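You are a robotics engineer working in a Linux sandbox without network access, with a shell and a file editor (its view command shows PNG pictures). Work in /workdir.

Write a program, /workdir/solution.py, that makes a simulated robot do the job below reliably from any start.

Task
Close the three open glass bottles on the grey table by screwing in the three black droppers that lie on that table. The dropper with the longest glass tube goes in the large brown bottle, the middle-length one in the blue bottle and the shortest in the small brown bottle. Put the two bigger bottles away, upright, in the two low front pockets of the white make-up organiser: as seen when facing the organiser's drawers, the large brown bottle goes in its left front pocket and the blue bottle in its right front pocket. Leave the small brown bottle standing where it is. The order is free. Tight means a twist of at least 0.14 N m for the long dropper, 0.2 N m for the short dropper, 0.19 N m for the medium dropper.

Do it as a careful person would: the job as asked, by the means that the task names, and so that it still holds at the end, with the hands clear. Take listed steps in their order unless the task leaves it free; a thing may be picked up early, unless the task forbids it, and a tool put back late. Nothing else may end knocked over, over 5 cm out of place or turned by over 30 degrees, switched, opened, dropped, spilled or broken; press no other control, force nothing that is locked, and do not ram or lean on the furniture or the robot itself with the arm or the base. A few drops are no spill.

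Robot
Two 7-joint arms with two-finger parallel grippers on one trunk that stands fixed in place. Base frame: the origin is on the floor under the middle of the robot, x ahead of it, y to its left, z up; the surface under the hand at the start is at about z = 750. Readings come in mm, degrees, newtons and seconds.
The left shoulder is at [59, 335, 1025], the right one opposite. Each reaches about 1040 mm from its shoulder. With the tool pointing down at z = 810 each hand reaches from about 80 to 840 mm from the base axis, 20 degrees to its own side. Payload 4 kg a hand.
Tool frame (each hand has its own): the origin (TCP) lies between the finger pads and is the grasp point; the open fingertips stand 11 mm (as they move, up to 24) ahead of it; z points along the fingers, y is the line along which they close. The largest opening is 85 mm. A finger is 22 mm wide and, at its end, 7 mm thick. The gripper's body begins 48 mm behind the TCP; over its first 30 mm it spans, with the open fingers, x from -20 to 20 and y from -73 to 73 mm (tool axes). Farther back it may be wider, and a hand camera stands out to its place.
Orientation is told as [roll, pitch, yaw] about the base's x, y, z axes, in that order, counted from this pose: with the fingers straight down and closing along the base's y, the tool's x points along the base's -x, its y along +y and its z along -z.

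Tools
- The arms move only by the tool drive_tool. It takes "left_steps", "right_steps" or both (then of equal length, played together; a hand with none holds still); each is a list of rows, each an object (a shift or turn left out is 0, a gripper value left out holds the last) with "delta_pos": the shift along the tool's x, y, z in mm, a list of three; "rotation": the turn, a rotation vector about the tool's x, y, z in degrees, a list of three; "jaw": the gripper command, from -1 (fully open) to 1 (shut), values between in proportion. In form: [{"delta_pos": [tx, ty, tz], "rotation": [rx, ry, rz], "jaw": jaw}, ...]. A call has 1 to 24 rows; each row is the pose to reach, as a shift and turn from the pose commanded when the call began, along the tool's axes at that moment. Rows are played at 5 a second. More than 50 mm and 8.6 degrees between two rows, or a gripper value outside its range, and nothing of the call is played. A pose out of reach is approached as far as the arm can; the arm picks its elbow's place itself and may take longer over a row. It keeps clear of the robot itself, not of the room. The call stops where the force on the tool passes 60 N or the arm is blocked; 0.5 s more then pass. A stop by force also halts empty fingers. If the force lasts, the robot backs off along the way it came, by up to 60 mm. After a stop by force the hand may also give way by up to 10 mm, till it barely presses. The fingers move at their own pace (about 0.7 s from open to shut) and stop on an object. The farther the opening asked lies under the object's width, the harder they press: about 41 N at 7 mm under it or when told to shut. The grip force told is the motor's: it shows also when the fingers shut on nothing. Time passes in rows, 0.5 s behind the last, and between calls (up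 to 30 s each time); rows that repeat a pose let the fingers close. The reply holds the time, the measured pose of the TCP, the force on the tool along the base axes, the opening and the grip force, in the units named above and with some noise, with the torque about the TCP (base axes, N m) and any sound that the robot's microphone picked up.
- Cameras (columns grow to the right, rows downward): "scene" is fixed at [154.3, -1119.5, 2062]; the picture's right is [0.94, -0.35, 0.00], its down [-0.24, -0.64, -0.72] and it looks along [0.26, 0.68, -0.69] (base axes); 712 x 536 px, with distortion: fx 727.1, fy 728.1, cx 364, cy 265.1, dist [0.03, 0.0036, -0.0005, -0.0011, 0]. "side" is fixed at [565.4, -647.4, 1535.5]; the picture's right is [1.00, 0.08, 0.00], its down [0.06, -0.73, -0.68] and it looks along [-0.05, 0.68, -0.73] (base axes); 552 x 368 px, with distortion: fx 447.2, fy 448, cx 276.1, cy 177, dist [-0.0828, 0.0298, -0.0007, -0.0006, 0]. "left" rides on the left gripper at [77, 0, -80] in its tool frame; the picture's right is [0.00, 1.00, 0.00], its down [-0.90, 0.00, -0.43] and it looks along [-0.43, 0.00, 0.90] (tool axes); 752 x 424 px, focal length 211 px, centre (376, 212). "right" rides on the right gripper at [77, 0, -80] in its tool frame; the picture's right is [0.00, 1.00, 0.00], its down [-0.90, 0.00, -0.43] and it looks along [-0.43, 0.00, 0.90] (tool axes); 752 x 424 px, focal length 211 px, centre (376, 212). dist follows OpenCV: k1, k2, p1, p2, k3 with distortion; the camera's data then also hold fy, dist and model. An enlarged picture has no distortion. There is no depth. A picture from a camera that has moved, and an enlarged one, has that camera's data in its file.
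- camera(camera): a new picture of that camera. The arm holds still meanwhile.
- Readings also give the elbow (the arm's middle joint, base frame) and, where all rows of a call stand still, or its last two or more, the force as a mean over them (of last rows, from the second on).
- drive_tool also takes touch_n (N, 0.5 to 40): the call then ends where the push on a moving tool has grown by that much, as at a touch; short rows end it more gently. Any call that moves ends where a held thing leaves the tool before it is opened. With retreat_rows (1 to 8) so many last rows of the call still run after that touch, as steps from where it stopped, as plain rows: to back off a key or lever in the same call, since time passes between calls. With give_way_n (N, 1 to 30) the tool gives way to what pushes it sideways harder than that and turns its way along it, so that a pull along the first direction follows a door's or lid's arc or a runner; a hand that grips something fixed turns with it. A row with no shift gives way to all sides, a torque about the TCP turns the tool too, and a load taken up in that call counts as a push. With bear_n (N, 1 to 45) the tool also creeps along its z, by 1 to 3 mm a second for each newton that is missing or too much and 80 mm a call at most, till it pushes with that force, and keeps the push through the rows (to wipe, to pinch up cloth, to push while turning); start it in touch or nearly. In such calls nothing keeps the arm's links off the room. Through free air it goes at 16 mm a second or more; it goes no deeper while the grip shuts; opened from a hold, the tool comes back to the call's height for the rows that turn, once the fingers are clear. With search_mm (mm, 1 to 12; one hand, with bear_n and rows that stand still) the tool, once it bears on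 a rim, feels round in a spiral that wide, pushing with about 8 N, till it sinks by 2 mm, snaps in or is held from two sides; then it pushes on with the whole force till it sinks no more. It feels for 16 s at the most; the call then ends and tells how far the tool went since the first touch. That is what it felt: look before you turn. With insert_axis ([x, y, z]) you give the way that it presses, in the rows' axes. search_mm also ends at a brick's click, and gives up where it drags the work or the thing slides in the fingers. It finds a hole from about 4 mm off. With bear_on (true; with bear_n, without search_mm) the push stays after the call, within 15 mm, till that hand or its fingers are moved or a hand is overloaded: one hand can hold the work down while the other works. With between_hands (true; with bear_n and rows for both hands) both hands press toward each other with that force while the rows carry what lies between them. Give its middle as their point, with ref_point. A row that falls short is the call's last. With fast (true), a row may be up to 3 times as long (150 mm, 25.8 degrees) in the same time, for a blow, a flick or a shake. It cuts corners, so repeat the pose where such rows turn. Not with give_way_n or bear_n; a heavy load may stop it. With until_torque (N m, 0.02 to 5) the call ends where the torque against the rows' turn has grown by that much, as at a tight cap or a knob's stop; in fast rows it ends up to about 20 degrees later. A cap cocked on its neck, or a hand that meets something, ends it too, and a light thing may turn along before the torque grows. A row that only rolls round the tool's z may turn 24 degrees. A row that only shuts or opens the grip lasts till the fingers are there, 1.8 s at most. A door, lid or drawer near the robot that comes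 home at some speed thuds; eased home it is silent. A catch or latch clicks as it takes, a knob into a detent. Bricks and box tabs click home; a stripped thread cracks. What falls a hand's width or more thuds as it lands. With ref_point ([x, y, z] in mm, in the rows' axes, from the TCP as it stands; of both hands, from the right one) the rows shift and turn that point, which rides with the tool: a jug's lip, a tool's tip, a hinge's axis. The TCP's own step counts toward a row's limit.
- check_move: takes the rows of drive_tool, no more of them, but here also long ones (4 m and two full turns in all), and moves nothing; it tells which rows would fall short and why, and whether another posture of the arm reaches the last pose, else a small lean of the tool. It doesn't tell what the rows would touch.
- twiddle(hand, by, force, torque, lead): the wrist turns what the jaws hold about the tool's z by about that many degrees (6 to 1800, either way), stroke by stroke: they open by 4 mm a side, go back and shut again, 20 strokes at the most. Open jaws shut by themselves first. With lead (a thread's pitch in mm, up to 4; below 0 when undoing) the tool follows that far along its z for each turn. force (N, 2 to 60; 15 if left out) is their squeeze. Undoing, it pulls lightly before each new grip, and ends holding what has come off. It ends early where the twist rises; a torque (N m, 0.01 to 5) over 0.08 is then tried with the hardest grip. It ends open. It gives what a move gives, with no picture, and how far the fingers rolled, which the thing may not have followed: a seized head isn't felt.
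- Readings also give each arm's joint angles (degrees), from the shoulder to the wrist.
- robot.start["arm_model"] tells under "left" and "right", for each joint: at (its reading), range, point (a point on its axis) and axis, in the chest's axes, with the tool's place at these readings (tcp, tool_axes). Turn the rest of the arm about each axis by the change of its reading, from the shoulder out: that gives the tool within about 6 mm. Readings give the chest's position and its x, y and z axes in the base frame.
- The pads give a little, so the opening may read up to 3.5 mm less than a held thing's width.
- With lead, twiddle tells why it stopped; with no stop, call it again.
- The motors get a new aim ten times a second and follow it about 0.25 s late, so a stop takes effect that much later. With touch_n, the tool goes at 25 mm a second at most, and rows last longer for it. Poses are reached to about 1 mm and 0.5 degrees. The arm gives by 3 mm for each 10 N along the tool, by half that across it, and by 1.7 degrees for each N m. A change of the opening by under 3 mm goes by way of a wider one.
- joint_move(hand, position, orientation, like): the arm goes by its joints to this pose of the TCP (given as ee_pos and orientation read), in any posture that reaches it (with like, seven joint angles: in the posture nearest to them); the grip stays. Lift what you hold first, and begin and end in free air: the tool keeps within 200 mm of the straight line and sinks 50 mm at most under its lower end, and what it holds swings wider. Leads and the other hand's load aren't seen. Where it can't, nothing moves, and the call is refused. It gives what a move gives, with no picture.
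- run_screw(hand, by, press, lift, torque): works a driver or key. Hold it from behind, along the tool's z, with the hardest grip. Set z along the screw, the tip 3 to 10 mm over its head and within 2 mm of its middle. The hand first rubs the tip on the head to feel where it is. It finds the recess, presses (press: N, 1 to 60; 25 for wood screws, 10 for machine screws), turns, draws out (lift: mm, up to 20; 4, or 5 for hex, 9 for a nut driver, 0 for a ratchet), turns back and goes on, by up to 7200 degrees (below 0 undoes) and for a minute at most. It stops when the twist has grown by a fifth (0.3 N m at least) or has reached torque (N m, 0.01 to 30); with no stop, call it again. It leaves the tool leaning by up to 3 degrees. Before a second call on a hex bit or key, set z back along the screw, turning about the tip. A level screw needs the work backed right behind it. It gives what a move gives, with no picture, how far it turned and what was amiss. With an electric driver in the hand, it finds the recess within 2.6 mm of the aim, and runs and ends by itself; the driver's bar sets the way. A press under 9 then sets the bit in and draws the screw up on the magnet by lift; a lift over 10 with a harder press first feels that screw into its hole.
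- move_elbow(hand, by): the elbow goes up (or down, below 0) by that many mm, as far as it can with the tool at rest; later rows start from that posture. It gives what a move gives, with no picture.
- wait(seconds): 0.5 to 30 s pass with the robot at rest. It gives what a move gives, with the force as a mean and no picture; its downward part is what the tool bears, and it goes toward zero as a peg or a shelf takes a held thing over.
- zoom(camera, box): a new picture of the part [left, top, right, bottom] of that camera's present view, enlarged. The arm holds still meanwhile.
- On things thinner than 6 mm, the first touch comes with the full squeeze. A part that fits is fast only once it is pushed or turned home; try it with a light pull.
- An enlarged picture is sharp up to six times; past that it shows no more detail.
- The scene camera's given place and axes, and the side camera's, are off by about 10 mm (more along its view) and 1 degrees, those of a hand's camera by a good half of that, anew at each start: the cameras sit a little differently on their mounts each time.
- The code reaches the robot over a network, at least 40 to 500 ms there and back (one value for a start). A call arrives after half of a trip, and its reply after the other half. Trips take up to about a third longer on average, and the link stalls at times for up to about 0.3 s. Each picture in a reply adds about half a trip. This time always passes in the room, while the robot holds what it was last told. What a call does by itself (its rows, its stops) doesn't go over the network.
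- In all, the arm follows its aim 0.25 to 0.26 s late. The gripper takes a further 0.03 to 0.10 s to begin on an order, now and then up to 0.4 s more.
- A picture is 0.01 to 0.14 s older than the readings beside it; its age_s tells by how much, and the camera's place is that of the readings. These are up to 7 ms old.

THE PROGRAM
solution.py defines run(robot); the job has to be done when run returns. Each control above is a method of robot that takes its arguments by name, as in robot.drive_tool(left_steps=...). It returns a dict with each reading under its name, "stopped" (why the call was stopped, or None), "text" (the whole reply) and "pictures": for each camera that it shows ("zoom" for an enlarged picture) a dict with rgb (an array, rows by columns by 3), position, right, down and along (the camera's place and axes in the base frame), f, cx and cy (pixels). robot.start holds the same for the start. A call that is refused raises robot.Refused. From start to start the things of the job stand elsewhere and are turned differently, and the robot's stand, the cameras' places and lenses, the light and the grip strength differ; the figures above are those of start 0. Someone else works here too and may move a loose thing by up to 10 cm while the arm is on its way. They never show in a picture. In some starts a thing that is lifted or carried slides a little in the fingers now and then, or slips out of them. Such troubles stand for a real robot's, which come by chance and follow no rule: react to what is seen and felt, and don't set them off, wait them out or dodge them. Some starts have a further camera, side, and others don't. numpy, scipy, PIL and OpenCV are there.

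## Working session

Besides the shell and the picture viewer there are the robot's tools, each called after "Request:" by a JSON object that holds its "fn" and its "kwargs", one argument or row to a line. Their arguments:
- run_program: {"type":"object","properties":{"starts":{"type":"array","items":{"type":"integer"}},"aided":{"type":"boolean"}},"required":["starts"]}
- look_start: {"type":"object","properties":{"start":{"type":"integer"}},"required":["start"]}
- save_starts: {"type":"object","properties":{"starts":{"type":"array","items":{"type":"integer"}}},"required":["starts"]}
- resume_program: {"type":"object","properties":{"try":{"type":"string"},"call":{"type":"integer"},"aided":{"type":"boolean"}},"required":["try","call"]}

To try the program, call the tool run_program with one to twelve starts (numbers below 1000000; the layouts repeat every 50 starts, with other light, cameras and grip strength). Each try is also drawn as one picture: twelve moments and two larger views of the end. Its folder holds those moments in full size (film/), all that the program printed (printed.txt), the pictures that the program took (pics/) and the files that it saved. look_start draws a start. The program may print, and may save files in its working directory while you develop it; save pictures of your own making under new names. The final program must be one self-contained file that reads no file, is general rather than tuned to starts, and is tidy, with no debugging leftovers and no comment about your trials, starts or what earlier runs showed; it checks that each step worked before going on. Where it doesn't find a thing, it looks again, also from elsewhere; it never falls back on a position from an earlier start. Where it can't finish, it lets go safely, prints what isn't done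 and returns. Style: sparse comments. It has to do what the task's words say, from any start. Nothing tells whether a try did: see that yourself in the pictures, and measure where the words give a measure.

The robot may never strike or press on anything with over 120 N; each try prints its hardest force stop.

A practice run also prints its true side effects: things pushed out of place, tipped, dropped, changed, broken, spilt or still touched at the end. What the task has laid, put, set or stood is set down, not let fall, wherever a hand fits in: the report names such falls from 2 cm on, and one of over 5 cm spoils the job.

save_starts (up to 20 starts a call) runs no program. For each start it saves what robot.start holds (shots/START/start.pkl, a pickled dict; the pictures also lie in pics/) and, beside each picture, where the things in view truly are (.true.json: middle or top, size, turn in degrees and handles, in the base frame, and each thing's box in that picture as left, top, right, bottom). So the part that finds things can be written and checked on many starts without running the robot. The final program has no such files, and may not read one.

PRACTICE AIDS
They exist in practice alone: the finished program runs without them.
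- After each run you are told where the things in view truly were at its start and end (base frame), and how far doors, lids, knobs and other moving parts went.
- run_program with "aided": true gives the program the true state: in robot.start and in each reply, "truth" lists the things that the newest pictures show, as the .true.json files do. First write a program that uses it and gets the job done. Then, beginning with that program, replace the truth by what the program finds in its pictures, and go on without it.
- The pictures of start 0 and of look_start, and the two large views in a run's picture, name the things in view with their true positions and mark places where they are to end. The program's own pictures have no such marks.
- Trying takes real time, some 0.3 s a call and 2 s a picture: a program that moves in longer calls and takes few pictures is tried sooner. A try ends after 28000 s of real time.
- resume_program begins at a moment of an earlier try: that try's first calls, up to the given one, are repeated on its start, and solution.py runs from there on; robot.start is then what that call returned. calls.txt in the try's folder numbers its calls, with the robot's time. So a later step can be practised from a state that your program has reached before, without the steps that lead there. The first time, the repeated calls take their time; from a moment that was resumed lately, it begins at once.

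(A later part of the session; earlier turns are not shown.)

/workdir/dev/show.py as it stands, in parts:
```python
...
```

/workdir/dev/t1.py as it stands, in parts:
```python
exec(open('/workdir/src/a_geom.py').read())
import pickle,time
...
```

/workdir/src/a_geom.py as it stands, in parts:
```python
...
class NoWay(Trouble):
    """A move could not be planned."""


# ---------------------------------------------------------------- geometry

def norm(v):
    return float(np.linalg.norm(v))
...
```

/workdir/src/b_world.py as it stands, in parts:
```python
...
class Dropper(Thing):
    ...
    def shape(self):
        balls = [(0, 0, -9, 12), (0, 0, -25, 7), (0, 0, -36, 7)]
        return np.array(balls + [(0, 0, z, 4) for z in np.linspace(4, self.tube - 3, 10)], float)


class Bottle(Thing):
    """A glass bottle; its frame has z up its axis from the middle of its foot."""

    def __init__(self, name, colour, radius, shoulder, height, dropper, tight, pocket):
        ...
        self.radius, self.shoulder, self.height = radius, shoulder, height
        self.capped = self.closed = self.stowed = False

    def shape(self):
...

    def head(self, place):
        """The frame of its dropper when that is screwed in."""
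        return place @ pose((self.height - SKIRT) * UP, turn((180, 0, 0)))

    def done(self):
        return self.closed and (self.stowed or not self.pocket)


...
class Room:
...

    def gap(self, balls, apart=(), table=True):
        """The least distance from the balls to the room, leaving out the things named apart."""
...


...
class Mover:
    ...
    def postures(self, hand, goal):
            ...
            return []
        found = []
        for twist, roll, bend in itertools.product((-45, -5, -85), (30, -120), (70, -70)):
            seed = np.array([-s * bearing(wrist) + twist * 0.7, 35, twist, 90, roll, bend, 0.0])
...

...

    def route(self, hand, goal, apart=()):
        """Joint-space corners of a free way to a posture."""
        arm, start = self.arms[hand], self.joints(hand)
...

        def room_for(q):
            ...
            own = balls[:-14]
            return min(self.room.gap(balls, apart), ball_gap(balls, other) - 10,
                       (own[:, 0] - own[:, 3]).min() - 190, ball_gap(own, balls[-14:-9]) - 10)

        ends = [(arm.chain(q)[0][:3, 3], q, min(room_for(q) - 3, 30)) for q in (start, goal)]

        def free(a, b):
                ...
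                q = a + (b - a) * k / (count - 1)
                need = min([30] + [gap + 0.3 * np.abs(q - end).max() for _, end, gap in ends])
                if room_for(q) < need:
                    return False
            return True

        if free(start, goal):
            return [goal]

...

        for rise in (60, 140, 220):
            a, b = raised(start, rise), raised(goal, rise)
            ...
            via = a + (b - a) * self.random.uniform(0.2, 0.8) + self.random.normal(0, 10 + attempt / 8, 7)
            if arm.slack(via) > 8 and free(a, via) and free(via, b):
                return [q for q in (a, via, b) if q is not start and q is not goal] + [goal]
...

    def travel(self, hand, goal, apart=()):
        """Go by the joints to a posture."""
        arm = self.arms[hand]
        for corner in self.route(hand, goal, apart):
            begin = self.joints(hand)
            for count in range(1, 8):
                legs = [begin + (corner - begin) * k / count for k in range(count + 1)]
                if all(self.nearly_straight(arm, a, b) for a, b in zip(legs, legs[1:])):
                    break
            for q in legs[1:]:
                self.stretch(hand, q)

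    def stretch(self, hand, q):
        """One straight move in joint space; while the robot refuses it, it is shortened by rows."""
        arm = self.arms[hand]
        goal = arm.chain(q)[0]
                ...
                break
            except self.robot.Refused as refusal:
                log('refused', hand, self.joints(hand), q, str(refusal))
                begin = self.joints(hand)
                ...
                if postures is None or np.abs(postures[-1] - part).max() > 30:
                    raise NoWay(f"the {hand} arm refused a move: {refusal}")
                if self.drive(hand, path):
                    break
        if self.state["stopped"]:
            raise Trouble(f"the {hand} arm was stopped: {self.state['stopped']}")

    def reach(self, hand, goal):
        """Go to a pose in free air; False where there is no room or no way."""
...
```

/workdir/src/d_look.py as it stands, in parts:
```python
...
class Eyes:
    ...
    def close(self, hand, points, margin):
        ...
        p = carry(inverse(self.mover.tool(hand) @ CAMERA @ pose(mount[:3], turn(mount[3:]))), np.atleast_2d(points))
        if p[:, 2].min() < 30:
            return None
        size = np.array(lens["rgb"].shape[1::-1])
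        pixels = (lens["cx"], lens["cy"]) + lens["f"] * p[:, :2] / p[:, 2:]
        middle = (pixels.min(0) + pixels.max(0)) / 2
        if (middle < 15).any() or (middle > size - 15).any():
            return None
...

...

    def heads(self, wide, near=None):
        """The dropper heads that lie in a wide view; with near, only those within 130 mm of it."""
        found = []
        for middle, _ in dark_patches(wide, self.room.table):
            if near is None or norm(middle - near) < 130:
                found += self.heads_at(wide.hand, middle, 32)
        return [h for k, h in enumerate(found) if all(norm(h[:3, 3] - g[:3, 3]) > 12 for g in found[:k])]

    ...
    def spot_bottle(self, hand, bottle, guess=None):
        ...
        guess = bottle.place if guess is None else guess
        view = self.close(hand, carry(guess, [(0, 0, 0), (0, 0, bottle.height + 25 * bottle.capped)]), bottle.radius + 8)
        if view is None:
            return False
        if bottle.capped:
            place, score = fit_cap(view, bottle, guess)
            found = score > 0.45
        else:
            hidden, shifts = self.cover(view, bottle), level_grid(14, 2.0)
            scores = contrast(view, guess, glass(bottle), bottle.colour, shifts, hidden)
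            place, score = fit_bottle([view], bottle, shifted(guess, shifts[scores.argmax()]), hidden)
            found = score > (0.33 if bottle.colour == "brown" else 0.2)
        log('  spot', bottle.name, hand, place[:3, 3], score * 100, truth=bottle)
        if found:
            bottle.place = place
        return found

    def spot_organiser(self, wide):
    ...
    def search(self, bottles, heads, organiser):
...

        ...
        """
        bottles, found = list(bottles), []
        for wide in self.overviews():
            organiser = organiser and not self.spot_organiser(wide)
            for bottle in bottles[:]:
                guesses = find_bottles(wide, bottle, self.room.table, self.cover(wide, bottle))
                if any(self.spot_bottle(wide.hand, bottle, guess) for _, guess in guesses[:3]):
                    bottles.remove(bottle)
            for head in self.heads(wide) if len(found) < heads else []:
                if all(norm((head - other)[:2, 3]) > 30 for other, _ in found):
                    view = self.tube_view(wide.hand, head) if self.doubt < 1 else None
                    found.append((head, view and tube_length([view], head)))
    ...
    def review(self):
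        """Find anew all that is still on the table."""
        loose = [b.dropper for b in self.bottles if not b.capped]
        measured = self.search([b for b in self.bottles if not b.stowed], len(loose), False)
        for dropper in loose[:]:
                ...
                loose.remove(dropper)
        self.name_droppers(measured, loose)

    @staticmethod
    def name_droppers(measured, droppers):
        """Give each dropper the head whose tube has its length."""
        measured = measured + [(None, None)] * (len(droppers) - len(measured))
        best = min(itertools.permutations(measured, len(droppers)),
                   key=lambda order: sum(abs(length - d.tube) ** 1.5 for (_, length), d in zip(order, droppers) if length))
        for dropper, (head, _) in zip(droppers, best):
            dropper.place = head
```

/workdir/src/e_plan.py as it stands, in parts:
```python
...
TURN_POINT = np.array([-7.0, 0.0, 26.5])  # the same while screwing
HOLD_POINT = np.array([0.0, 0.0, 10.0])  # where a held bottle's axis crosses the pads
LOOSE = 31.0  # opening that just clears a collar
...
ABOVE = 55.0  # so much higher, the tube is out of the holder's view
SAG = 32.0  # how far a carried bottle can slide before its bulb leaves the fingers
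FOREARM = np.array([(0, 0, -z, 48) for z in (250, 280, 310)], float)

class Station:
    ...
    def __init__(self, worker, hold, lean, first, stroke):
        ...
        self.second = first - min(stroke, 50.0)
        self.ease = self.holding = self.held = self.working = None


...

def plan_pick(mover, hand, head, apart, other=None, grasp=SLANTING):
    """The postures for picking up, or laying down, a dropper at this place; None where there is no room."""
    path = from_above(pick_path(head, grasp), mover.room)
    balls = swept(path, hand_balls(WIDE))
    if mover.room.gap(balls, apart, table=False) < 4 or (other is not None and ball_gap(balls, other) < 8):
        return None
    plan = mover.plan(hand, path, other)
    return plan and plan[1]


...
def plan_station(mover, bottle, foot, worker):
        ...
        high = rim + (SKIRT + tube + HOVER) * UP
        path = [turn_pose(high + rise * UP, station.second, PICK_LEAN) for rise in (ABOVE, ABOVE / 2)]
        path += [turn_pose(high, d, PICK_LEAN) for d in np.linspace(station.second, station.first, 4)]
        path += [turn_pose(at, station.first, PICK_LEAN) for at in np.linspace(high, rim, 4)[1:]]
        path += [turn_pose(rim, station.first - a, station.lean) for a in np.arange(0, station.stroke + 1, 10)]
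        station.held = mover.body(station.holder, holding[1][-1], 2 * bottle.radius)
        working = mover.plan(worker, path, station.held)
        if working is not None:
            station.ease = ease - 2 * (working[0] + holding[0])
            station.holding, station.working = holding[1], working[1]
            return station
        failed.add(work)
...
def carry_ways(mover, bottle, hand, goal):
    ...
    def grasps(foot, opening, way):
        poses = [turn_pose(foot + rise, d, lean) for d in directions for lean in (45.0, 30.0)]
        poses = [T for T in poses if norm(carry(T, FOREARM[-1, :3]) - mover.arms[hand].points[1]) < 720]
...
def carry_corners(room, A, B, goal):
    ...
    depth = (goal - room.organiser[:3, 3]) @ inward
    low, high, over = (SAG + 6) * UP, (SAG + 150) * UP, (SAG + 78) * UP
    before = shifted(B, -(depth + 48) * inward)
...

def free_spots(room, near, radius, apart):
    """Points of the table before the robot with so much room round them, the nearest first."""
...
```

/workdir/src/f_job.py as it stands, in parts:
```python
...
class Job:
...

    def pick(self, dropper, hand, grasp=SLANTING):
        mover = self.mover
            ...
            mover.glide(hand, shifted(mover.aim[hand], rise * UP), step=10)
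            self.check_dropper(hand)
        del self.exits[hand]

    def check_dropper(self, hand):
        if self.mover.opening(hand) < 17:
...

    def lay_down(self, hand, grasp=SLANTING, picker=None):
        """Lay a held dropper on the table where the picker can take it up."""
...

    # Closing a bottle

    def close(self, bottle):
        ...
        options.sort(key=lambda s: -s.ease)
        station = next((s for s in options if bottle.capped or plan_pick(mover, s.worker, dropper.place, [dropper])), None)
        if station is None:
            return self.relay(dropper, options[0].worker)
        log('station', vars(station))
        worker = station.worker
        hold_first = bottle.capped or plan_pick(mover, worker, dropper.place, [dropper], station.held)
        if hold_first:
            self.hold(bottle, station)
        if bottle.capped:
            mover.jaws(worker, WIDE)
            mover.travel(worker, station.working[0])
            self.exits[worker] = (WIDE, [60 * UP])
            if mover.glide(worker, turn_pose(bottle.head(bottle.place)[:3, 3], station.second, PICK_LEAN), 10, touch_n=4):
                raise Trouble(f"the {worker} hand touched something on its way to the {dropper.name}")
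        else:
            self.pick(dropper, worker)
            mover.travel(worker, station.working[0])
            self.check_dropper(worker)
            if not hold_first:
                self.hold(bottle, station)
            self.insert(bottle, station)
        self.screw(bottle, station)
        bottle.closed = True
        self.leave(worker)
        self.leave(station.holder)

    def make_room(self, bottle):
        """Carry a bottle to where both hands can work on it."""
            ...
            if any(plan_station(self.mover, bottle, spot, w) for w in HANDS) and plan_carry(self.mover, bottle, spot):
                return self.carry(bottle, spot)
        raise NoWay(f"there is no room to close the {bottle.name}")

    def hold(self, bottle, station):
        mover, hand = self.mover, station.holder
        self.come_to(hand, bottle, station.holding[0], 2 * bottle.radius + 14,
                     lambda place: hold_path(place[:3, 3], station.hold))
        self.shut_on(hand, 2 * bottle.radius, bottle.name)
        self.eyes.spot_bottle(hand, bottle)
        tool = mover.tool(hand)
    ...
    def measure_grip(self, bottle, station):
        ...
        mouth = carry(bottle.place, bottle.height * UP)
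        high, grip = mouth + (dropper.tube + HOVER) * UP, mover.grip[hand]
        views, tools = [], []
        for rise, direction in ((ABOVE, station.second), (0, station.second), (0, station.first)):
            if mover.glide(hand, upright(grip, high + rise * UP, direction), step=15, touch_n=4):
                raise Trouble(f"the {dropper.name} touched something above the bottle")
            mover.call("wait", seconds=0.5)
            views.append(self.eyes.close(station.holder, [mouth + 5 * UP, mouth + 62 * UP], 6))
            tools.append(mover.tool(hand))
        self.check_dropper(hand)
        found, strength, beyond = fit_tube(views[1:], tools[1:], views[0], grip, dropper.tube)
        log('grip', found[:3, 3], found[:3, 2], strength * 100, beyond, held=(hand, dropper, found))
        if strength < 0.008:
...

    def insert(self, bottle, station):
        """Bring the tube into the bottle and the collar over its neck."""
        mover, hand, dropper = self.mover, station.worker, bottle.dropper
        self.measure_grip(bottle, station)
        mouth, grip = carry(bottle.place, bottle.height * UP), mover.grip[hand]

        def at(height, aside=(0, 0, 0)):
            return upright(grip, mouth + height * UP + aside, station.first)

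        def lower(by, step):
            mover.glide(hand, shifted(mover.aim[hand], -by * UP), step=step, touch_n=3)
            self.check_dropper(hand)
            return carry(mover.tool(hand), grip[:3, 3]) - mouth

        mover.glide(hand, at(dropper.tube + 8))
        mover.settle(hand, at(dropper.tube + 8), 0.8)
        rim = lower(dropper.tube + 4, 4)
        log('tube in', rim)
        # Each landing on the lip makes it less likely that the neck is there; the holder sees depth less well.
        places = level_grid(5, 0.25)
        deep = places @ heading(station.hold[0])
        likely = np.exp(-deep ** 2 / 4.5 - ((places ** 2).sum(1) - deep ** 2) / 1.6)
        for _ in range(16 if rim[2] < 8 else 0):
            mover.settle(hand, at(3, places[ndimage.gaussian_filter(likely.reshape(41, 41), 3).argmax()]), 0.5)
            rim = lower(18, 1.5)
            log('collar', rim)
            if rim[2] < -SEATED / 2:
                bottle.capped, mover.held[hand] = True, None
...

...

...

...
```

```bash
cd /workdir; python dev/t24.py > /tmp/o.txt; awk '{$1=$1};1' /tmp/o.txt | grep -E "^(2_13|2_15|2_11|0_6|2_8|2_6|2_10)"; grep -o "s[0-9.]*" /tmp/o.txt | tr '\n' ' '
```

```text
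0_6 119 89 d [ 0.3 -0.3] [1. 0.5] s2.8 b2 err [-0.4 -0.4 -0.1]
2_10 131 89 d [2.5 0.1] [ 1.5 -2.1] s2.3 b-4 err [ 0.9 0.1 -0.3]
2_10 272 57 d [ 0.6 -0.3] [0.5 0.1] s2.4 b-10 err [ 0.1 -0.6 -1.3]
2_10 408 36 d [-1.8 -0.1] [ 0.7 -1.3] s2.8 b1 err [-0.3 -0.2 0.7]
2_11 125 89 d [ 0.9 -0.2] [ 0.8 -0.4] s2.6 b-1 err [ 0.3 -0.1 -1. ]
2_11 276 57 d [-0.3 -0.2] [0.4 0.7] s2.1 b-1 err [ 0.1 -0.5 -1.8]
2_11 414 36 d [-1.2 -0.2] [ 0.7 -2.5] s3.2 b2 err [ 0.1 0.1 -1.5]
2_13 147 89 d [-0.1 -0.1] [-1.1 -0.8] s2.5 b-5 err [-0.4 -0.1 0.1]
2_13 309 57 d [ 1.4 -0. ] [0.2 0.2] s1.8 b-2 err [ 0.7 -0. -2. ]
2_15 712 57 d [1. 0.3] [ 0.2 -0.6] s1.6 b2 err [ 0.3 0.1 -2.3]
2_15 1071 36 d [ 0.8 -0. ] [-0.3 -0.1] s1.2 b4 err [ 0.7 0. -2.1]
2_6 136 89 d [-2.8 -0.1] [-0.6 0.3] s2.9 b1 err [-1.3 -0.4 -1.1]
2_6 593 57 d [-3.1 -0.1] [ 0.3 -0.5] s2.9 b-2 err [-1.2 -0.1 1.4]
2_6 784 36 d [-1.3 0.3] [-0.5 0.3] s2.6 b2 err [-0.4 0.4 -2.7]
2_8 175 89 d [ 0.3 -0.1] [0.2 0.7] s3.2 b-1 err [ 0.3 -0.4 -1. ]
2_8 330 57 d [-0.3 0. ] [-0.1 3.8] s2.7 b-0 err [-0.2 0.3 0.2]
2_8 494 36 d [-0.7 0.2] [-0.4 -0.4] s2.9 b2 err [ 0. 0.4 -0.5]
s2.3 s2.3 s2.6 s2.5 s2.4 s2.5 s2.8 s2.8 s2.8 s2.4 s2.6 s2.6 s2.3 s2.8 s2.3 s2.4 s2.8 s2.6 s2.1 s3.2 s2.6 s2.9 s3.1 s2.5 s1.8 s2.5 s2.7 s2.7 s1.6 s1.2 s2.4 s2.6 s2.6 s2.6 s2.9 s2.9 s2.6 s3.2 s2.7 s2.9 
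```

```bash
cd /workdir; awk '$1>=803 && $1<=830' runs/022_start15/log.txt | cut -c1-200 | head -8; grep -h spot runs/022*/log.txt | python -c "
import sys,re,numpy as np
from collections import defaultdict
D=defaultdict(list)
for l in sys.stdin:
    m=re.search(r'spot (\w+).*?\[(.*?)\] (\S+) \|T(\d+) \[(.*?)\]',l)
    if m:
        p=np.array(m[2].split(),float); t=np.array(m[5].split(','),float); e=np.hypot(*(p-t)[:2])
        D[m[1],e<4].append(float(m[3]))
for k,v in sorted(D.items()): print(k,len(v),np.percentile(v,[0,2,10,50,90,98,100]).round())
"; python dev/show.py 022_start15 804 810 2
```

```text
803 1556s station worker=left holder=right hold=[80. 70. 27.] lean=45.0 first=-0.0 stroke=30.0 second=-30.0 ease=13.5
807 1564s   spot small brown bottle right [711.6   4.1 750.2] 61.4 |T807 [713.0, 4.0, 779.0] y-169.0 t0
810 1567s   spot small brown bottle right [714.4  13.8 750.2] 63.5 |T810 [713.0, 4.0, 779.0] y-169.0 t0
810 1567s TROUBLE the small brown bottle is not where it was
818 1592s   spot large brown bottle left [711.3  97.6 750.2] 68.3 |T818 [712.0, 97.0, 805.0] y56.0 t0
819 1592s   spot small brown bottle left [711.9   4.  750.2] 77.0 |T819 [713.0, 4.0, 779.0] y-169.0 t0
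('blue', np.False_) 9 [10. 17. 44. 62. 67. 69. 69.]
('blue', np.True_) 83 [34. 47. 51. 63. 75. 81. 94.]
('large', np.False_) 101 [ 5.  7.  9. 12. 16. 60. 67.]
('large', np.True_) 84 [49. 52. 57. 67. 72. 76. 78.]
('small', np.False_) 55 [-1. -1.  4. 24. 65. 77. 79.]
('small', np.True_) 76 [19. 20. 38. 66. 79. 88. 90.]
[807, 810]
```

View /workdir/v/a.png

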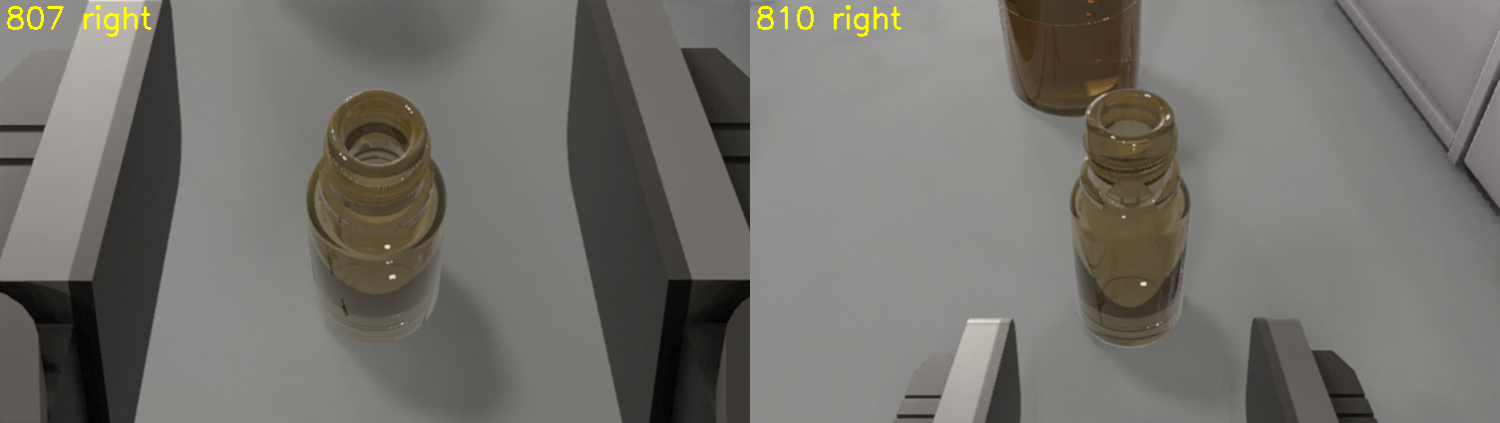

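```bash
cd /workdir; cat > dev/spots.py <<'E'
import sys,re,glob,numpy as np
for f in sorted(glob.glob(f'/workdir/runs/{sys.argv[1]}/log.txt')):
    on=False
    for l in open(f):
        on|=' tubes ' in l
        m=re.search(r'spot (\w+).*?\[(.*?)\] (\S+) \|T(\d+) \[(.*?)\]',l)
        if m and on:
            p=np.array(m[2].split(),float); t=np.array(m[5].split(','),float); e=np.hypot(*(p-t)[:2]); ok=float(m[3])>(20 if m[1]=='blue' else 33)
            if (ok and e>float(sys.argv[2])) or (not ok and e<5): print(f.split('/')[-2],l.split()[0],m[1],l.split('bottle')[1].split()[0],(p-t)[:2].round(1),m[3])
E
python dev/spots.py '022*' 2.5
```

```text
022_start15 810 small right [1.4 9.8] 63.5
022_start17 258 blue right [1.5 2.9] 56.1
022_start6 888 small left [1.3 0.1] 27.1
022_start6 894 small left [-4.6 14.5] 41.0
022_start6 895 small left [-4.2 12.9] 45.5
022_start6 944 small left [1.  0.2] 24.4
022_start6 950 small left [-4.2 12.8] 43.5
022_start6 951 small left [-3. 10.] 48.8
022_start6 1000 small left [1.4 0.3] 30.2
022_start6 1005 small left [-4.2 13.3] 45.6
022_start6 1059 small left [-3.8 12. ] 43.8
022_start6 1060 small left [-3.9 11.7] 45.0
022_start6 1074 small right [1.2 0. ] 19.4
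022_start6 1075 small right [1.1 0. ] 19.7
022_start6 1122 small left [-4.6 13.5] 43.1
022_start6 1123 small left [-4.1 13.5] 44.1
022_start6 1130 small right [-3.2 -5.7] 38.9
022_start6 1137 small right [ 1.  -0.3] 19.8
022_start6 1138 small right [ 0.9 -0.3] 19.7
022_start6 1143 small left [ 2.5 -1.3] 78.8
022_start6 1187 small left [-4.3 13.4] 43.5
022_start6 1188 small left [-4.6 13.1] 45.2
```

```bash
cd /workdir; cp -r src /tmp/src_ctx3; python - <<'E'
from dev.sub import sub
sub('src/b_world.py',
('''        self.capped = self.closed = self.stowed = False
''','''        self.capped = self.closed = False
        self.stowed = not pocket
        self.home = None  # where it was taken from to make room
'''),
('''        return self.closed and (self.stowed or not self.pocket)
''','''        return self.closed and self.stowed and self.standing()

    def standing(self):
        return self.place is not None and self.place[2, 2] > 0.9
'''),
('''    def gap(self, balls, apart=(), table=True):''','''    def goal(self, bottle):
        """Where a bottle's foot is to end."""
        return carry(self.organiser, POCKET * (1, bottle.pocket, 1)) if bottle.pocket else bottle.home

    def gap(self, balls, apart=(), table=True):'''),
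('''    def route(self, hand, goal, apart=()):
        """Joint-space corners of a free way to a posture."""''','''    def route(self, hand, goal, direct=True):
        """Joint-space corners of a free way to a posture."""'''),
("self.room.gap(balls, apart), ball_gap(balls, other) - 10,","self.room.gap(balls), ball_gap(balls, other) - 10,"),
('''        ends = [(arm.chain(q)[0][:3, 3], q, min(room_for(q) - 3, 30)) for q in (start, goal)]
''','''        ends = [(q, min(room_for(q) - 3, 30)) for q in (start, goal)]
'''),
("for _, end, gap in ends])","for end, gap in ends])"),
("        if free(start, goal):\n","        if direct and free(start, goal):\n"),
("        for rise in (60, 140, 220):","        for rise in (60, 140, 220) if direct else ():"),
("            if arm.slack(via) > 8 and free(a, via) and free(via, b):","            if arm.slack(via) > 8 and -110 < via[2] < 10 and free(a, via) and free(via, b):"),
('''    def travel(self, hand, goal, apart=()):
        """Go by the joints to a posture."""
        arm = self.arms[hand]
        for corner in self.route(hand, goal, apart):
            begin = self.joints(hand)
            for count in range(1, 8):
                legs = [begin + (corner - begin) * k / count for k in range(count + 1)]
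                if all(self.nearly_straight(arm, a, b) for a, b in zip(legs, legs[1:])):
                    break
            for q in legs[1:]:
                self.stretch(hand, q)

    def stretch(self, hand, q):
        """One straight move in joint space; while the robot refuses it, it is shortened by rows."""
''','''    def travel(self, hand, goal):
        """Go by the joints to a posture; by another way where the robot refuses one."""
        for attempt in range(5):
            if all(self.stretch(hand, q) for corner in self.route(hand, goal, attempt == 0) for q in self.legs(hand, corner)):
                return
        raise NoWay(f"the {hand} arm refuses a move")

    def legs(self, hand, goal):
        """Postures on the way to a goal, between which the tool goes nearly straight."""
        for count in range(1, 8):
            legs = np.linspace(self.joints(hand), goal, count + 1)
            if all(self.nearly_straight(self.arms[hand], a, b) for a, b in zip(legs, legs[1:])):
                break
        return legs[1:]

    def stretch(self, hand, q):
        """One straight move in joint space, shortened by rows while the robot refuses it; False where it can't be."""
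'''),
('''                    raise NoWay(f"the {hand} arm refused a move: {refusal}")
''','''                    return False
'''),
('''            raise Trouble(f"the {hand} arm was stopped: {self.state['stopped']}")
''','''            raise Trouble(f"the {hand} arm was stopped: {self.state['stopped']}")
        return True
'''),
('''            except self.robot.Refused as refusal:
                log('refused', hand, self.joints(hand), q, str(refusal))''','''            except self.robot.Refused:
                log('refused', hand, self.joints(hand), q)'''))

sub('src/d_look.py',
('''        if p[:, 2].min() < 30:
            return None
        size = np.array(lens["rgb"].shape[1::-1])
        pixels = (lens["cx"], lens["cy"]) + lens["f"] * p[:, :2] / p[:, 2:]
        middle = (pixels.min(0) + pixels.max(0)) / 2
''','''        if p[:, 2].max() < 30:
            return None
        p[:, 2] = np.maximum(p[:, 2], 30)
        size = np.array(lens["rgb"].shape[1::-1])
        pixels = np.clip((lens["cx"], lens["cy"]) + lens["f"] * p[:, :2] / p[:, 2:], 0, size)
        middle = (pixels.min(0) + pixels.max(0)) / 2
'''),
('''        view = self.close(hand, carry(guess, [(0, 0, 0), (0, 0, bottle.height + 25 * bottle.capped)]), bottle.radius + 8)
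        if view is None:
            return False
        if bottle.capped:
            place, score = fit_cap(view, bottle, guess)
            found = score > 0.45
        else:
            hidden, shifts = self.cover(view, bottle), level_grid(14, 2.0)
            scores = contrast(view, guess, glass(bottle), bottle.colour, shifts, hidden)
            place, score = fit_bottle([view], bottle, shifted(guess, shifts[scores.argmax()]), hidden)
            found = score > (0.33 if bottle.colour == "brown" else 0.2)
        log('  spot', bottle.name, hand, place[:3, 3], score * 100, truth=bottle)
        if found:
            bottle.place = place
        return found
''','''        if guess[2, 2] < 0.9:
            return self.spot_fallen(hand, bottle, carry(bottle.head(guess), (0, 0, -16)))
        view = self.close(hand, carry(guess, [(0, 0, 0), (0, 0, bottle.height + 25 * bottle.capped)]), bottle.radius + 8)
        if view is None:
            return False
        if bottle.capped:
            place, score = fit_cap(view, bottle, guess)
            found = score > 0.5
        else:
            hidden, shifts = self.cover(view, bottle), level_grid(14, 2.0)
            scores = contrast(view, guess, glass(bottle), bottle.colour, shifts, hidden)
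            scores[len(shifts) // 2] += 0.1 * (guess is bottle.place)
            place, score = fit_bottle([view], bottle, shifted(guess, shifts[scores.argmax()]), hidden)
            found = score > (0.33 if bottle.colour == "brown" else 0.2)
        log('  spot', bottle.name, hand, place[:3, 3], score * 100, truth=bottle)
        if found:
            bottle.place = place
        return found

    def spot_fallen(self, hand, bottle, point):
        """Look for a closed bottle that lies on the table with its head near a point."""
        view = self.close(hand, point, 34)
        for head in find_heads(view, self.room.table + bottle.radius - COLLAR_RADIUS) if view else []:
            place = lying([*lying_values(head)[:4], 0]) @ inverse(bottle.head(np.eye(4)))
            whole = self.close(hand, carry(place, [(0, 0, 0), (0, 0, bottle.height)]), bottle.radius + 8)
            score = contrast(whole, place, glass(bottle)[:1], bottle.colour, [(0, 0, 0)])[0] if whole else 0.0
            log('  fallen', bottle.name, hand, carry(place, bottle.height / 2 * UP), score * 100, truth=bottle)
            if score > 0.25:
                bottle.place = place
                return True
        return False

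    def find_bottle(self, wide, bottle):
        """Look for a bottle wherever a wide view hints at it."""
        hand, room = wide.hand, self.room
        if bottle.closed and bottle.pocket and self.spot_bottle(hand, bottle, pose(room.goal(bottle))):
            bottle.stowed = True
            return True
        guesses = [guess for _, guess in find_bottles(wide, bottle, room.table, self.cover(wide, bottle))]
        level = room.table + bottle.radius - COLLAR_RADIUS
        found = (any(self.spot_bottle(hand, bottle, guess) for guess in guesses[:3]) or
                 bottle.capped and any(self.spot_fallen(hand, bottle, point) for point, _ in dark_patches(wide, level)))
        if found and bottle.pocket:
            bottle.stowed = False
        return found
'''),
('''            for bottle in bottles[:]:
                guesses = find_bottles(wide, bottle, self.room.table, self.cover(wide, bottle))
                if any(self.spot_bottle(wide.hand, bottle, guess) for _, guess in guesses[:3]):
                    bottles.remove(bottle)
            for head in self.heads(wide) if len(found) < heads else []:
                if all(norm((head - other)[:2, 3]) > 30 for other, _ in found):
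''','''            bottles = [bottle for bottle in bottles if not self.find_bottle(wide, bottle)]
            caps = [b.head(b.place) for b in self.bottles if b.capped and b.place is not None]
            for head in self.heads(wide) if len(found) < heads else []:
                if all(norm((head - other)[:2, 3]) > 22 for other in caps + [h for h, _ in found]):
'''),
('''        bottles, found = list(bottles), []
''','''        found = []
'''),
('''    def heads(self, wide, near=None):
        """The dropper heads that lie in a wide view; with near, only those within 130 mm of it."""
        found = []
        for middle, _ in dark_patches(wide, self.room.table):
            if near is None or norm(middle - near) < 130:
                found += self.heads_at(wide.hand, middle, 32)
''','''    def heads(self, wide):
        """The dropper heads that lie in a wide view."""
        found = [h for middle, _ in dark_patches(wide, self.room.table) for h in self.heads_at(wide.hand, middle, 32)]
'''),
('''        """Find anew all that is still on the table."""''','''        """Find everything anew."""'''),
("self.search([b for b in self.bottles if not b.stowed], len(loose), False)","self.search(self.bottles, len(loose), True)"),
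('''        self.name_droppers(measured, loose)

''','''        self.name_droppers(measured, loose)
        for bottle in self.bottles:
            if not bottle.capped and bottle.dropper.place is None and bottle.standing():
                bottle.capped = self.capped(bottle)

    def capped(self, bottle):
        """Whether a dropper sits in the bottle's neck."""
        for wide in self.overviews():
            view = self.close(wide.hand, carry(bottle.head(bottle.place), (0, 0, -20)), 40)
            if view is not None:
                place, score = fit_cap(view, bottle, bottle.place)
                return score > 0.5 and norm((place - bottle.place)[:3, 3]) < 12
        return False

'''))

sub('src/e_plan.py',
('''HOLD_POINT =''','''CARRY_POINT = np.array([-6.5, 0.0, 21.0])  # and while carrying
HOLD_POINT ='''),
('''SAG = 32.0  # how far a carried bottle can slide before its bulb leaves the fingers
''','''SAG = 32.0  # so far a carried bottle may slide in the fingers
SKIM = 18.0  # how high it is carried over the table
'''),
('''        self.ease = self.holding = self.held = self.working = None
''','''        self.back = -80 * heading(self.second)  # takes the worker out of the holder's way
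        self.ease = self.holding = self.working = self.hover = None
'''),
('''def plan_pick(mover, hand, head, apart, other=None, grasp=SLANTING):
    """The postures for picking up, or laying down, a dropper at this place; None where there is no room."""
    path = from_above(pick_path(head, grasp), mover.room)
    balls = swept(path, hand_balls(WIDE))
    if mover.room.gap(balls, apart, table=False) < 4 or (other is not None and ball_gap(balls, other) < 8):
        return None
    plan = mover.plan(hand, path, other)
    return plan and plan[1]
''','''def plan_pick(mover, hand, thing, head, grasp=SLANTING):
    """The first posture for picking up, or laying down, a thing with its head at this place; None where there is no room."""
    path = from_above(pick_path(head, grasp), mover.room)
    balls, other = swept(path, hand_balls(WIDE)), mover.body(OTHER[hand])
    if mover.room.gap(balls, [thing], table=False) < 4 or ball_gap(balls, other) < 30:
        return None
    plan = mover.plan(hand, path, other)
    return plan and plan[1][0]
'''),
('''        path = [turn_pose(high + rise * UP, station.second, PICK_LEAN) for rise in (ABOVE, ABOVE / 2)]
''','''        station.hover = high + ABOVE * UP
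        path = [turn_pose(station.hover + shift, station.second, PICK_LEAN)
                for shift in (station.back, station.back / 2, 0, -ABOVE / 2 * UP)]
        coming = swept(path, np.vstack([hand_balls(WIDE), FOREARM]))
'''),
('''        station.held = mover.body(station.holder, holding[1][-1], 2 * bottle.radius)
        working = mover.plan(worker, path, station.held)
        if working is not None:
            station.ease = ease - 2 * (working[0] + holding[0])
            station.holding, station.working = holding[1], working[1]
''','''        working = mover.plan(worker, path, mover.body(station.holder, holding[1][-1], 2 * bottle.radius))
        if working is not None and mover.room.gap(coming, [bottle, bottle.dropper]) > 4:
            station.ease = ease - 2 * (working[0] + holding[0])
            station.holding, station.working = holding[1][0], working[1][0]
'''),
("poses = [turn_pose(foot + rise, d, lean) for d in directions for lean in (45.0, 30.0)]","poses = [turn_pose(foot + rise, d, lean, CARRY_POINT) for d in directions for lean in (45.0, 30.0)]"),
("low, high, over = (SAG + 6) * UP,","low, high, over = SKIM * UP,"),
('''def free_spots(''','''def plan_setting(mover, hand, bottle, grip, spots):
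    """The first posture, the last pose and the place for standing a held bottle on one of these spots, or None."""
    balls = np.vstack([hand_balls(WIDE)[16:], FOREARM])
    for spot, direction in itertools.product(spots, (-40, -10, -70)):
        end = pose(spot) @ inverse(grip)
        end = swung(end, spot, (SIDE[hand] * direction - bearing(end[:3, 2])) * UP)
        path = between(shifted(end, 50 * UP), end, 10) + between(end, shifted(end, retreat(end)), 20)
        plan = mover.room.gap(swept(path, balls), [bottle]) > 10 and mover.plan(hand, path, mover.body(OTHER[hand]))
        if plan:
            return plan[1][0], end, end @ grip
    return None


def free_spots('''))
E
python - <<'E'
s=open('/workdir/src/f_job.py').read()
def rep(a,b):
    global s
    assert a in s,a
    s=s.replace(a,b)
def between(a,b,new):
    global s
    i=s.index(a); j=s.index(b,i) if b else len(s); s=s[:i]+new+s[j:]
between('    def pick(self','    def check_dropper','''    def pick(self, thing, hand, grasp=SLANTING):
        """Take up a lying dropper, or a fallen bottle, by the collar."""
        mover = self.mover
        posture = plan_pick(mover, hand, thing, thing.collar(thing.place), grasp)
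        if posture is None:
            raise NoWay(f"there is no room to pick up the {thing.name}")
        self.come_to(hand, thing, posture, WIDE, lambda place: pick_path(thing.collar(place), grasp))
        log('dropper', lying_values(thing.collar(thing.place)), truth=thing)
        self.shut_on(hand, 2 * COLLAR_RADIUS, thing.name)
        mover.take(hand, thing)
        for rise in (35, 35):
            mover.glide(hand, shifted(mover.aim[hand], rise * UP), step=10)
            self.check_grip(hand)
        del self.exits[hand]

''')
s=s.replace('check_dropper','check_grip')
between('    def lay_down','    # Closing a bottle','''    def lay_down(self, hand, thing, grasp=SLANTING, picker=None):
        """Lay a held dropper on the table where the picker can take it up."""
        mover = self.mover
        spots = free_spots(self.room, (560, SIDE[hand] * 20, self.room.table), 45, [])
        for spot, direction in itertools.product(spots[:150:3], (-SIDE[picker or hand] * 35, 0)):
            head = lying([*spot + COLLAR_RADIUS * UP, direction, 0])
            if self.room.gap(moved_balls(head, thing.shape()), table=False) > 35:
                posture = plan_pick(mover, hand, thing, head, grasp)
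                if posture is not None and (picker is None or plan_pick(mover, picker, thing, head) is not None):
                    break
        else:
            raise NoWay(f"there is no room to lay down the {thing.name}")
        mover.travel(hand, posture)
        path = pick_path(head, grasp)
        mover.glide(hand, path[0], step=20, touch_n=3)
        self.exits[hand] = (WIDE, [130 * UP])
        mover.glide(hand, path[-1], step=4, touch_n=3)
        self.leave(hand)
        thing.place = head

    def any_grasp(self, thing, grasps):
        """The first hand and grasp with which a lying thing can be picked up."""
        head = thing.collar(thing.place)
        for grasp, hand in itertools.product(grasps, sorted(HANDS, key=lambda h: -SIDE[h] * head[1, 3])):
            if plan_pick(self.mover, hand, thing, head, grasp) is not None:
                return hand, grasp
        raise NoWay(f"there is no room to pick up the {thing.name}")

    def relay(self, dropper, picker):
        """Move a dropper that can't be picked up as it lies."""
        hand, grasp = self.any_grasp(dropper, FROM_TOP + [SLANTING])
        self.pick(dropper, hand, grasp)
        self.lay_down(hand, dropper, grasp, picker)

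''')
between('        station = next((s for s in options','    def make_room','''        station = next((s for s in options if bottle.capped
                        or plan_pick(mover, s.worker, dropper, dropper.place) is not None), None)
        if station is None:
            return self.relay(dropper, options[0].worker)
        log('station', vars(station))
        worker = station.worker
        if bottle.capped:
            mover.jaws(worker, WIDE)
        else:
            self.pick(dropper, worker)
        mover.travel(worker, station.working)
        self.hold(bottle, station)
        self.exits[worker] = (WIDE, [60 * UP, station.back])
        if bottle.capped:
            mover.glide(worker, shifted(mover.aim[worker], -station.back), step=15)
            if mover.glide(worker, turn_pose(bottle.head(bottle.place)[:3, 3], station.second, PICK_LEAN), 5, touch_n=4):
                raise Trouble(f"the {worker} hand touched something on its way to the {dropper.name}")
        else:
            self.insert(bottle, station)
        self.screw(bottle, station)
        bottle.closed = True
        self.leave(worker)
        self.leave(station.holder)

''')
rep('''                return self.carry(bottle, spot)
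''','''                if bottle.stowed:
                    bottle.home, bottle.stowed = bottle.place[:3, 3], False
                return self.carry(bottle, spot)
''')
rep("station.holding[0], 2 *","station.holding, 2 *")
between('        high, grip = mouth + (dropper.tube + HOVER)','        found, strength','''        high, grip = mouth + (dropper.tube + HOVER) * UP, mover.grip[hand]
        views, tools = [], []
        for rise, direction in ((ABOVE, station.second), (0, station.second), (0, station.first)):
            self.check_grip(hand)
            if mover.glide(hand, upright(grip, high + rise * UP, direction), step=15, touch_n=4):
                raise Trouble(f"the {dropper.name} touched something above the bottle")
            mover.call("wait", seconds=0.5)
            shown = [mouth + 5 * UP, mouth + min(62, dropper.tube + HOVER) * UP]
            views.append(self.eyes.close(station.holder, shown, 6) or self.eyes.wide(station.holder))
            tools.append(mover.tool(hand))
''')
between('    def insert(self','    def twist','''    def insert(self, bottle, station):
        """Bring the tube into the bottle and the collar over its neck; where that fails, draw the tube out again."""
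        mover, hand = self.mover, station.worker
        waiting = mover.aim[hand]
        try:
            self.measure_grip(bottle, station)
            self.seat(bottle, station)
        except Trouble:
            mover.glide(hand, shifted(mover.aim[hand], (waiting - mover.aim[hand])[2, 3] * UP), step=10)
            mover.glide(hand, waiting, step=15)
            del self.exits[hand]
            raise
        bottle.capped, mover.held[hand] = True, None

    def seat(self, bottle, station):
        mover, hand, dropper = self.mover, station.worker, bottle.dropper
        mouth, grip = carry(bottle.place, bottle.height * UP), mover.grip[hand]

        def lower(height, aside, by, step, within):
            """Go down from a height over the mouth till something is touched; gives where the rim is then."""
            begin = upright(grip, mouth + height * UP + aside, station.first)
            mover.glide(hand, shifted(mover.aim[hand], (begin - mover.tool(hand))[2, 3] * UP), step=10)
            mover.settle(hand, begin, within)
            mover.glide(hand, shifted(mover.aim[hand], -by * UP), step=step, touch_n=3)
            self.check_grip(hand)
            return carry(mover.tool(hand), grip[:3, 3]) - mouth

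        for aside, direction in ((0, 0), (3, 0), (3, 180), (3, 90), (3, 270)):
            rim = lower(dropper.tube + 8, aside * heading(station.hold[0] + direction), dropper.tube + 4, 4, 0.8)
            log('tube in', rim)
            if rim[2] < 8:
                break
        else:
            raise Trouble(f"the tube of the {dropper.name} does not go into the bottle")
        # Each landing on the lip makes it less likely that the neck is there; the holder sees depth less well.
        places = level_grid(5, 0.25)
        deep = places @ heading(station.hold[0])
        likely = np.exp(-deep ** 2 / 4.5 - ((places ** 2).sum(1) - deep ** 2) / 1.6)
        for _ in range(20):
            rim = lower(3, places[ndimage.gaussian_filter(likely.reshape(41, 41), 3).argmax()], 18, 1.5, 0.5)
            log('collar', rim)
            if rim[2] < -SEATED / 2:
                return
            likely *= 1 - 0.9 * np.exp(-(np.linalg.norm((places - rim)[:, :2], axis=1) / 1.3) ** 4)
        raise Trouble(f"the collar of the {dropper.name} does not go over the neck")

''')
rep("        self.exits[hand] = (WIDE, [60 * UP])\n        mover.jaws(hand, LOOSE)","        mover.jaws(hand, LOOSE)")
between('    # The whole',None,'''    def stand_up(self, bottle):
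        """Set a fallen bottle on its foot again."""
        hand, grasp = self.any_grasp(bottle, [SLANTING] + FROM_TOP[:1])
        if bottle.stowed and not bottle.pocket:
            bottle.stowed = False
        self.pick(bottle, hand, grasp)
        self.put_bottle(hand, bottle)

    def put_bottle(self, hand, bottle):
        """Stand a held bottle on a free spot of the table."""
        mover = self.mover
        spots = free_spots(self.room, (640, 100 * bottle.pocket, self.room.table), 65, [])
        plan = plan_setting(mover, hand, bottle, mover.grip[hand], spots[:90:3])
        if plan is None:
            raise NoWay(f"there is no room to set down the {bottle.name}")
        posture, end, place = plan
        mover.travel(hand, posture)
        if not self.set_down(hand, end, pose(place[:3, 3])):
            raise Trouble(f"the {bottle.name} met something before it stood")

    # The whole

    def let_go(self):
        """Put down what is held, and take the hands out of the way."""
        mover = self.mover
        for hand in sorted(HANDS, key=lambda h: -mover.tool(h)[2, 3]):
            if mover.opening(hand) < 5:
                mover.held[hand] = None
            if mover.held[hand] is None:
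                self.leave(hand)
        for hand, thing in mover.held.items():
            if thing is not None:
                self.exits.pop(hand, None)
                mover.rest(OTHER[hand])
                (self.put_bottle if thing in self.bottles else self.lay_down)(hand, thing)
        self.rest()

    def recover(self):
        """Let go safely and see anew where everything is."""
        for _ in range(3):
            try:
                self.let_go()
                return self.eyes.review()
            except Trouble as trouble:
                log('TROUBLE in recover', str(trouble))
                print(trouble)

    def step(self, bottle):
        self.let_go()
        if bottle.place is None or (bottle.dropper.place is None and not bottle.capped):
            raise Unseen(f"the {bottle.name} or its dropper is not to be seen")
        if not bottle.standing():
            self.stand_up(bottle)
        elif not bottle.closed:
            self.close(bottle)
        else:
            self.carry(bottle, self.room.goal(bottle))
            bottle.stowed = True

    def work(self):
        """Take the next step for one bottle after the other, till a last look finds all done or nothing helps."""
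        setbacks, reviewed = dict.fromkeys(self.bottles, 0), False
        for _ in range(40):
            left = [b for b in self.bottles if not b.done() and setbacks[b] < 8]
            if not left and reviewed:
                break
            reviewed = not left
            if left:
                bottle = min(left, key=lambda b: setbacks[b] // 4)
                try:
                    log('step', bottle.name, save=True)
                    self.step(bottle)
                    continue
                except Trouble as trouble:
                    log('TROUBLE', str(trouble), save=True)
                    print(trouble)
                    setbacks[bottle] += 2 if isinstance(trouble, NoWay) else 3 if isinstance(trouble, Unseen) else 1
            self.recover()

    def begin(self):
        for _ in range(3):
            try:
                self.rest()
                for hand in HANDS:
                    self.mover.jaws(hand, 10)
                return self.eyes.survey()
            except Trouble as trouble:
                log('TROUBLE in survey', str(trouble))
                print(trouble)
        raise Trouble("the table could not be surveyed")

    def run(self):
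        self.begin()
        log('survey', self.eyes.mounts, self.room.table, self.room.organiser[:3, 3])
        self.work()
        self.let_go()
''')
rep('''        if bottle.stowed and not bottle.pocket:
            bottle.stowed = False
''','''        bottle.stowed = False
''')
rep('''                if bottle.stowed:
                    bottle.home, bottle.stowed = bottle.place[:3, 3], False
''','''                bottle.stowed = False
''')
rep('''        self.shut_on(hand, 2 * bottle.radius, bottle.name)
''','''        self.shut_on(hand, 2 * bottle.radius, bottle.name)
''')
rep('''        elif not bottle.closed:
            self.close(bottle)
''','''        elif not bottle.closed:
            if bottle.stowed:
                bottle.home = bottle.place[:3, 3]
            self.close(bottle)
''')
open('/workdir/src/f_job.py','w').write(s)
from dev.sub import sub
sub('src/a_geom.py',('''    """A move could not be planned."""
''','''    """A move could not be planned."""


class Unseen(Trouble):
    """A thing was not found."""
'''))
sub('src/b_world.py',('''        return np.array(balls + [(0, 0, z, 4) for z in np.linspace(4, self.tube - 3, 10)], float)
''','''        return np.array(balls + [(0, 0, z, 4) for z in np.linspace(4, self.tube - 3, 10)], float)

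    def collar(self, place):
        return place
'''),('''    def head(self, place):
        """The frame of its dropper''','''    def collar(self, place):
        """The frame of its dropper'''),("        self.home = None  # where it was taken from to make room\n","        self.home = None  # where it ends if it has no pocket\n"))
E
sed -i 's/bottle\.head(/bottle.collar(/g; s/b\.head(/b.collar(/g' src/*.py; grep -n "\.head(" src/*.py; cat dev/t10.py dev/t18.py
```

```text
exec(open('/workdir/dev/env.py').read()); exec(open('/workdir/dev/layouts.py').read())
for s in range(int(sys.argv[1]),30,2):
    T=truth_of(s)
    if org_from(T) is None or any(n not in T for n in BN+DN): continue
    m=Mover(FakeRobot(s)); B=scene(m,T); o=f'{s:2d}'; t=time.time()
    for i,gone,w in ((0,[],'right'),(0,[],'left'),(1,[0],'left'),(2,[0,1],'left')):
        m.room.things=[B[k] for k in range(3) if k not in gone]+[B[k].dropper for k in range(3) if k not in gone]
        st=plan_station(m,B[i],B[i].place[:3,3],w,B[i].dropper.place); c=' '
        if st is None: st=plan_station(m,B[i],B[i].place[:3,3],w); c='*'
        o+=' |'+c+('-'*20 if st is None else f'{st.hold[0]:3.0f} {st.hold[1]:.0f} {st.first:3.0f} {st.stroke:.0f} {st.lean:.0f} {st.ease:3.0f}')
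    print(o,round(time.time()-t,1),flush=True)
exec(open('/workdir/dev/env.py').read()); exec(open('/workdir/dev/layouts.py').read())
def rested(m):
    for h in HANDS:
        T=pose(REST*(1,SIDE[h],1),slant(SIDE[h]*50,0)); q=m.plan(h,[T])[1][0]
        m.state={**m.state,h+'_joint angles':q,h+'_ee_pos':T[:3,3],h+'_width':10,h+'_orientation':Rotation.from_matrix(T[:3,:3]@TOOL_DOWN).as_euler('xyz',degrees=True)}
for s in range(int(sys.argv[1]),30,2):
    T=truth_of(s)
    if org_from(T) is None or any(n not in T for n in BN+DN): continue
    J=Job(FakeRobot(s)); m=J.mover; B=scene(m,T); rested(m); o=f'{s:2d}'; t=time.time()
    for b in B: o+=' '+''.join(h[0] if plan_pick(m,h,b.dropper.place,[b.dropper],m.body(OTHER[h])) else '-' for h in HANDS)
    for b in B[:2]:
        b.capped=True; b.dropper.place=None; goal=carry(m.room.organiser,POCKET*(1,b.pocket,1))
        try:
            h,q,g,p,end=plan_carry(m,b,goal); o+=f' | {h} {bearing(g[:3,2]):.0f} {bearing(end[:3,2]):.0f} {end[2,2]:.2f} {len(p)}'
        except TypeError: o+=' | -'
        b.place=pose(goal)
    print(o,round(time.time()-t,1),flush=True)
print(m.arms['left'].chain(m.joints('left'))[1])
```

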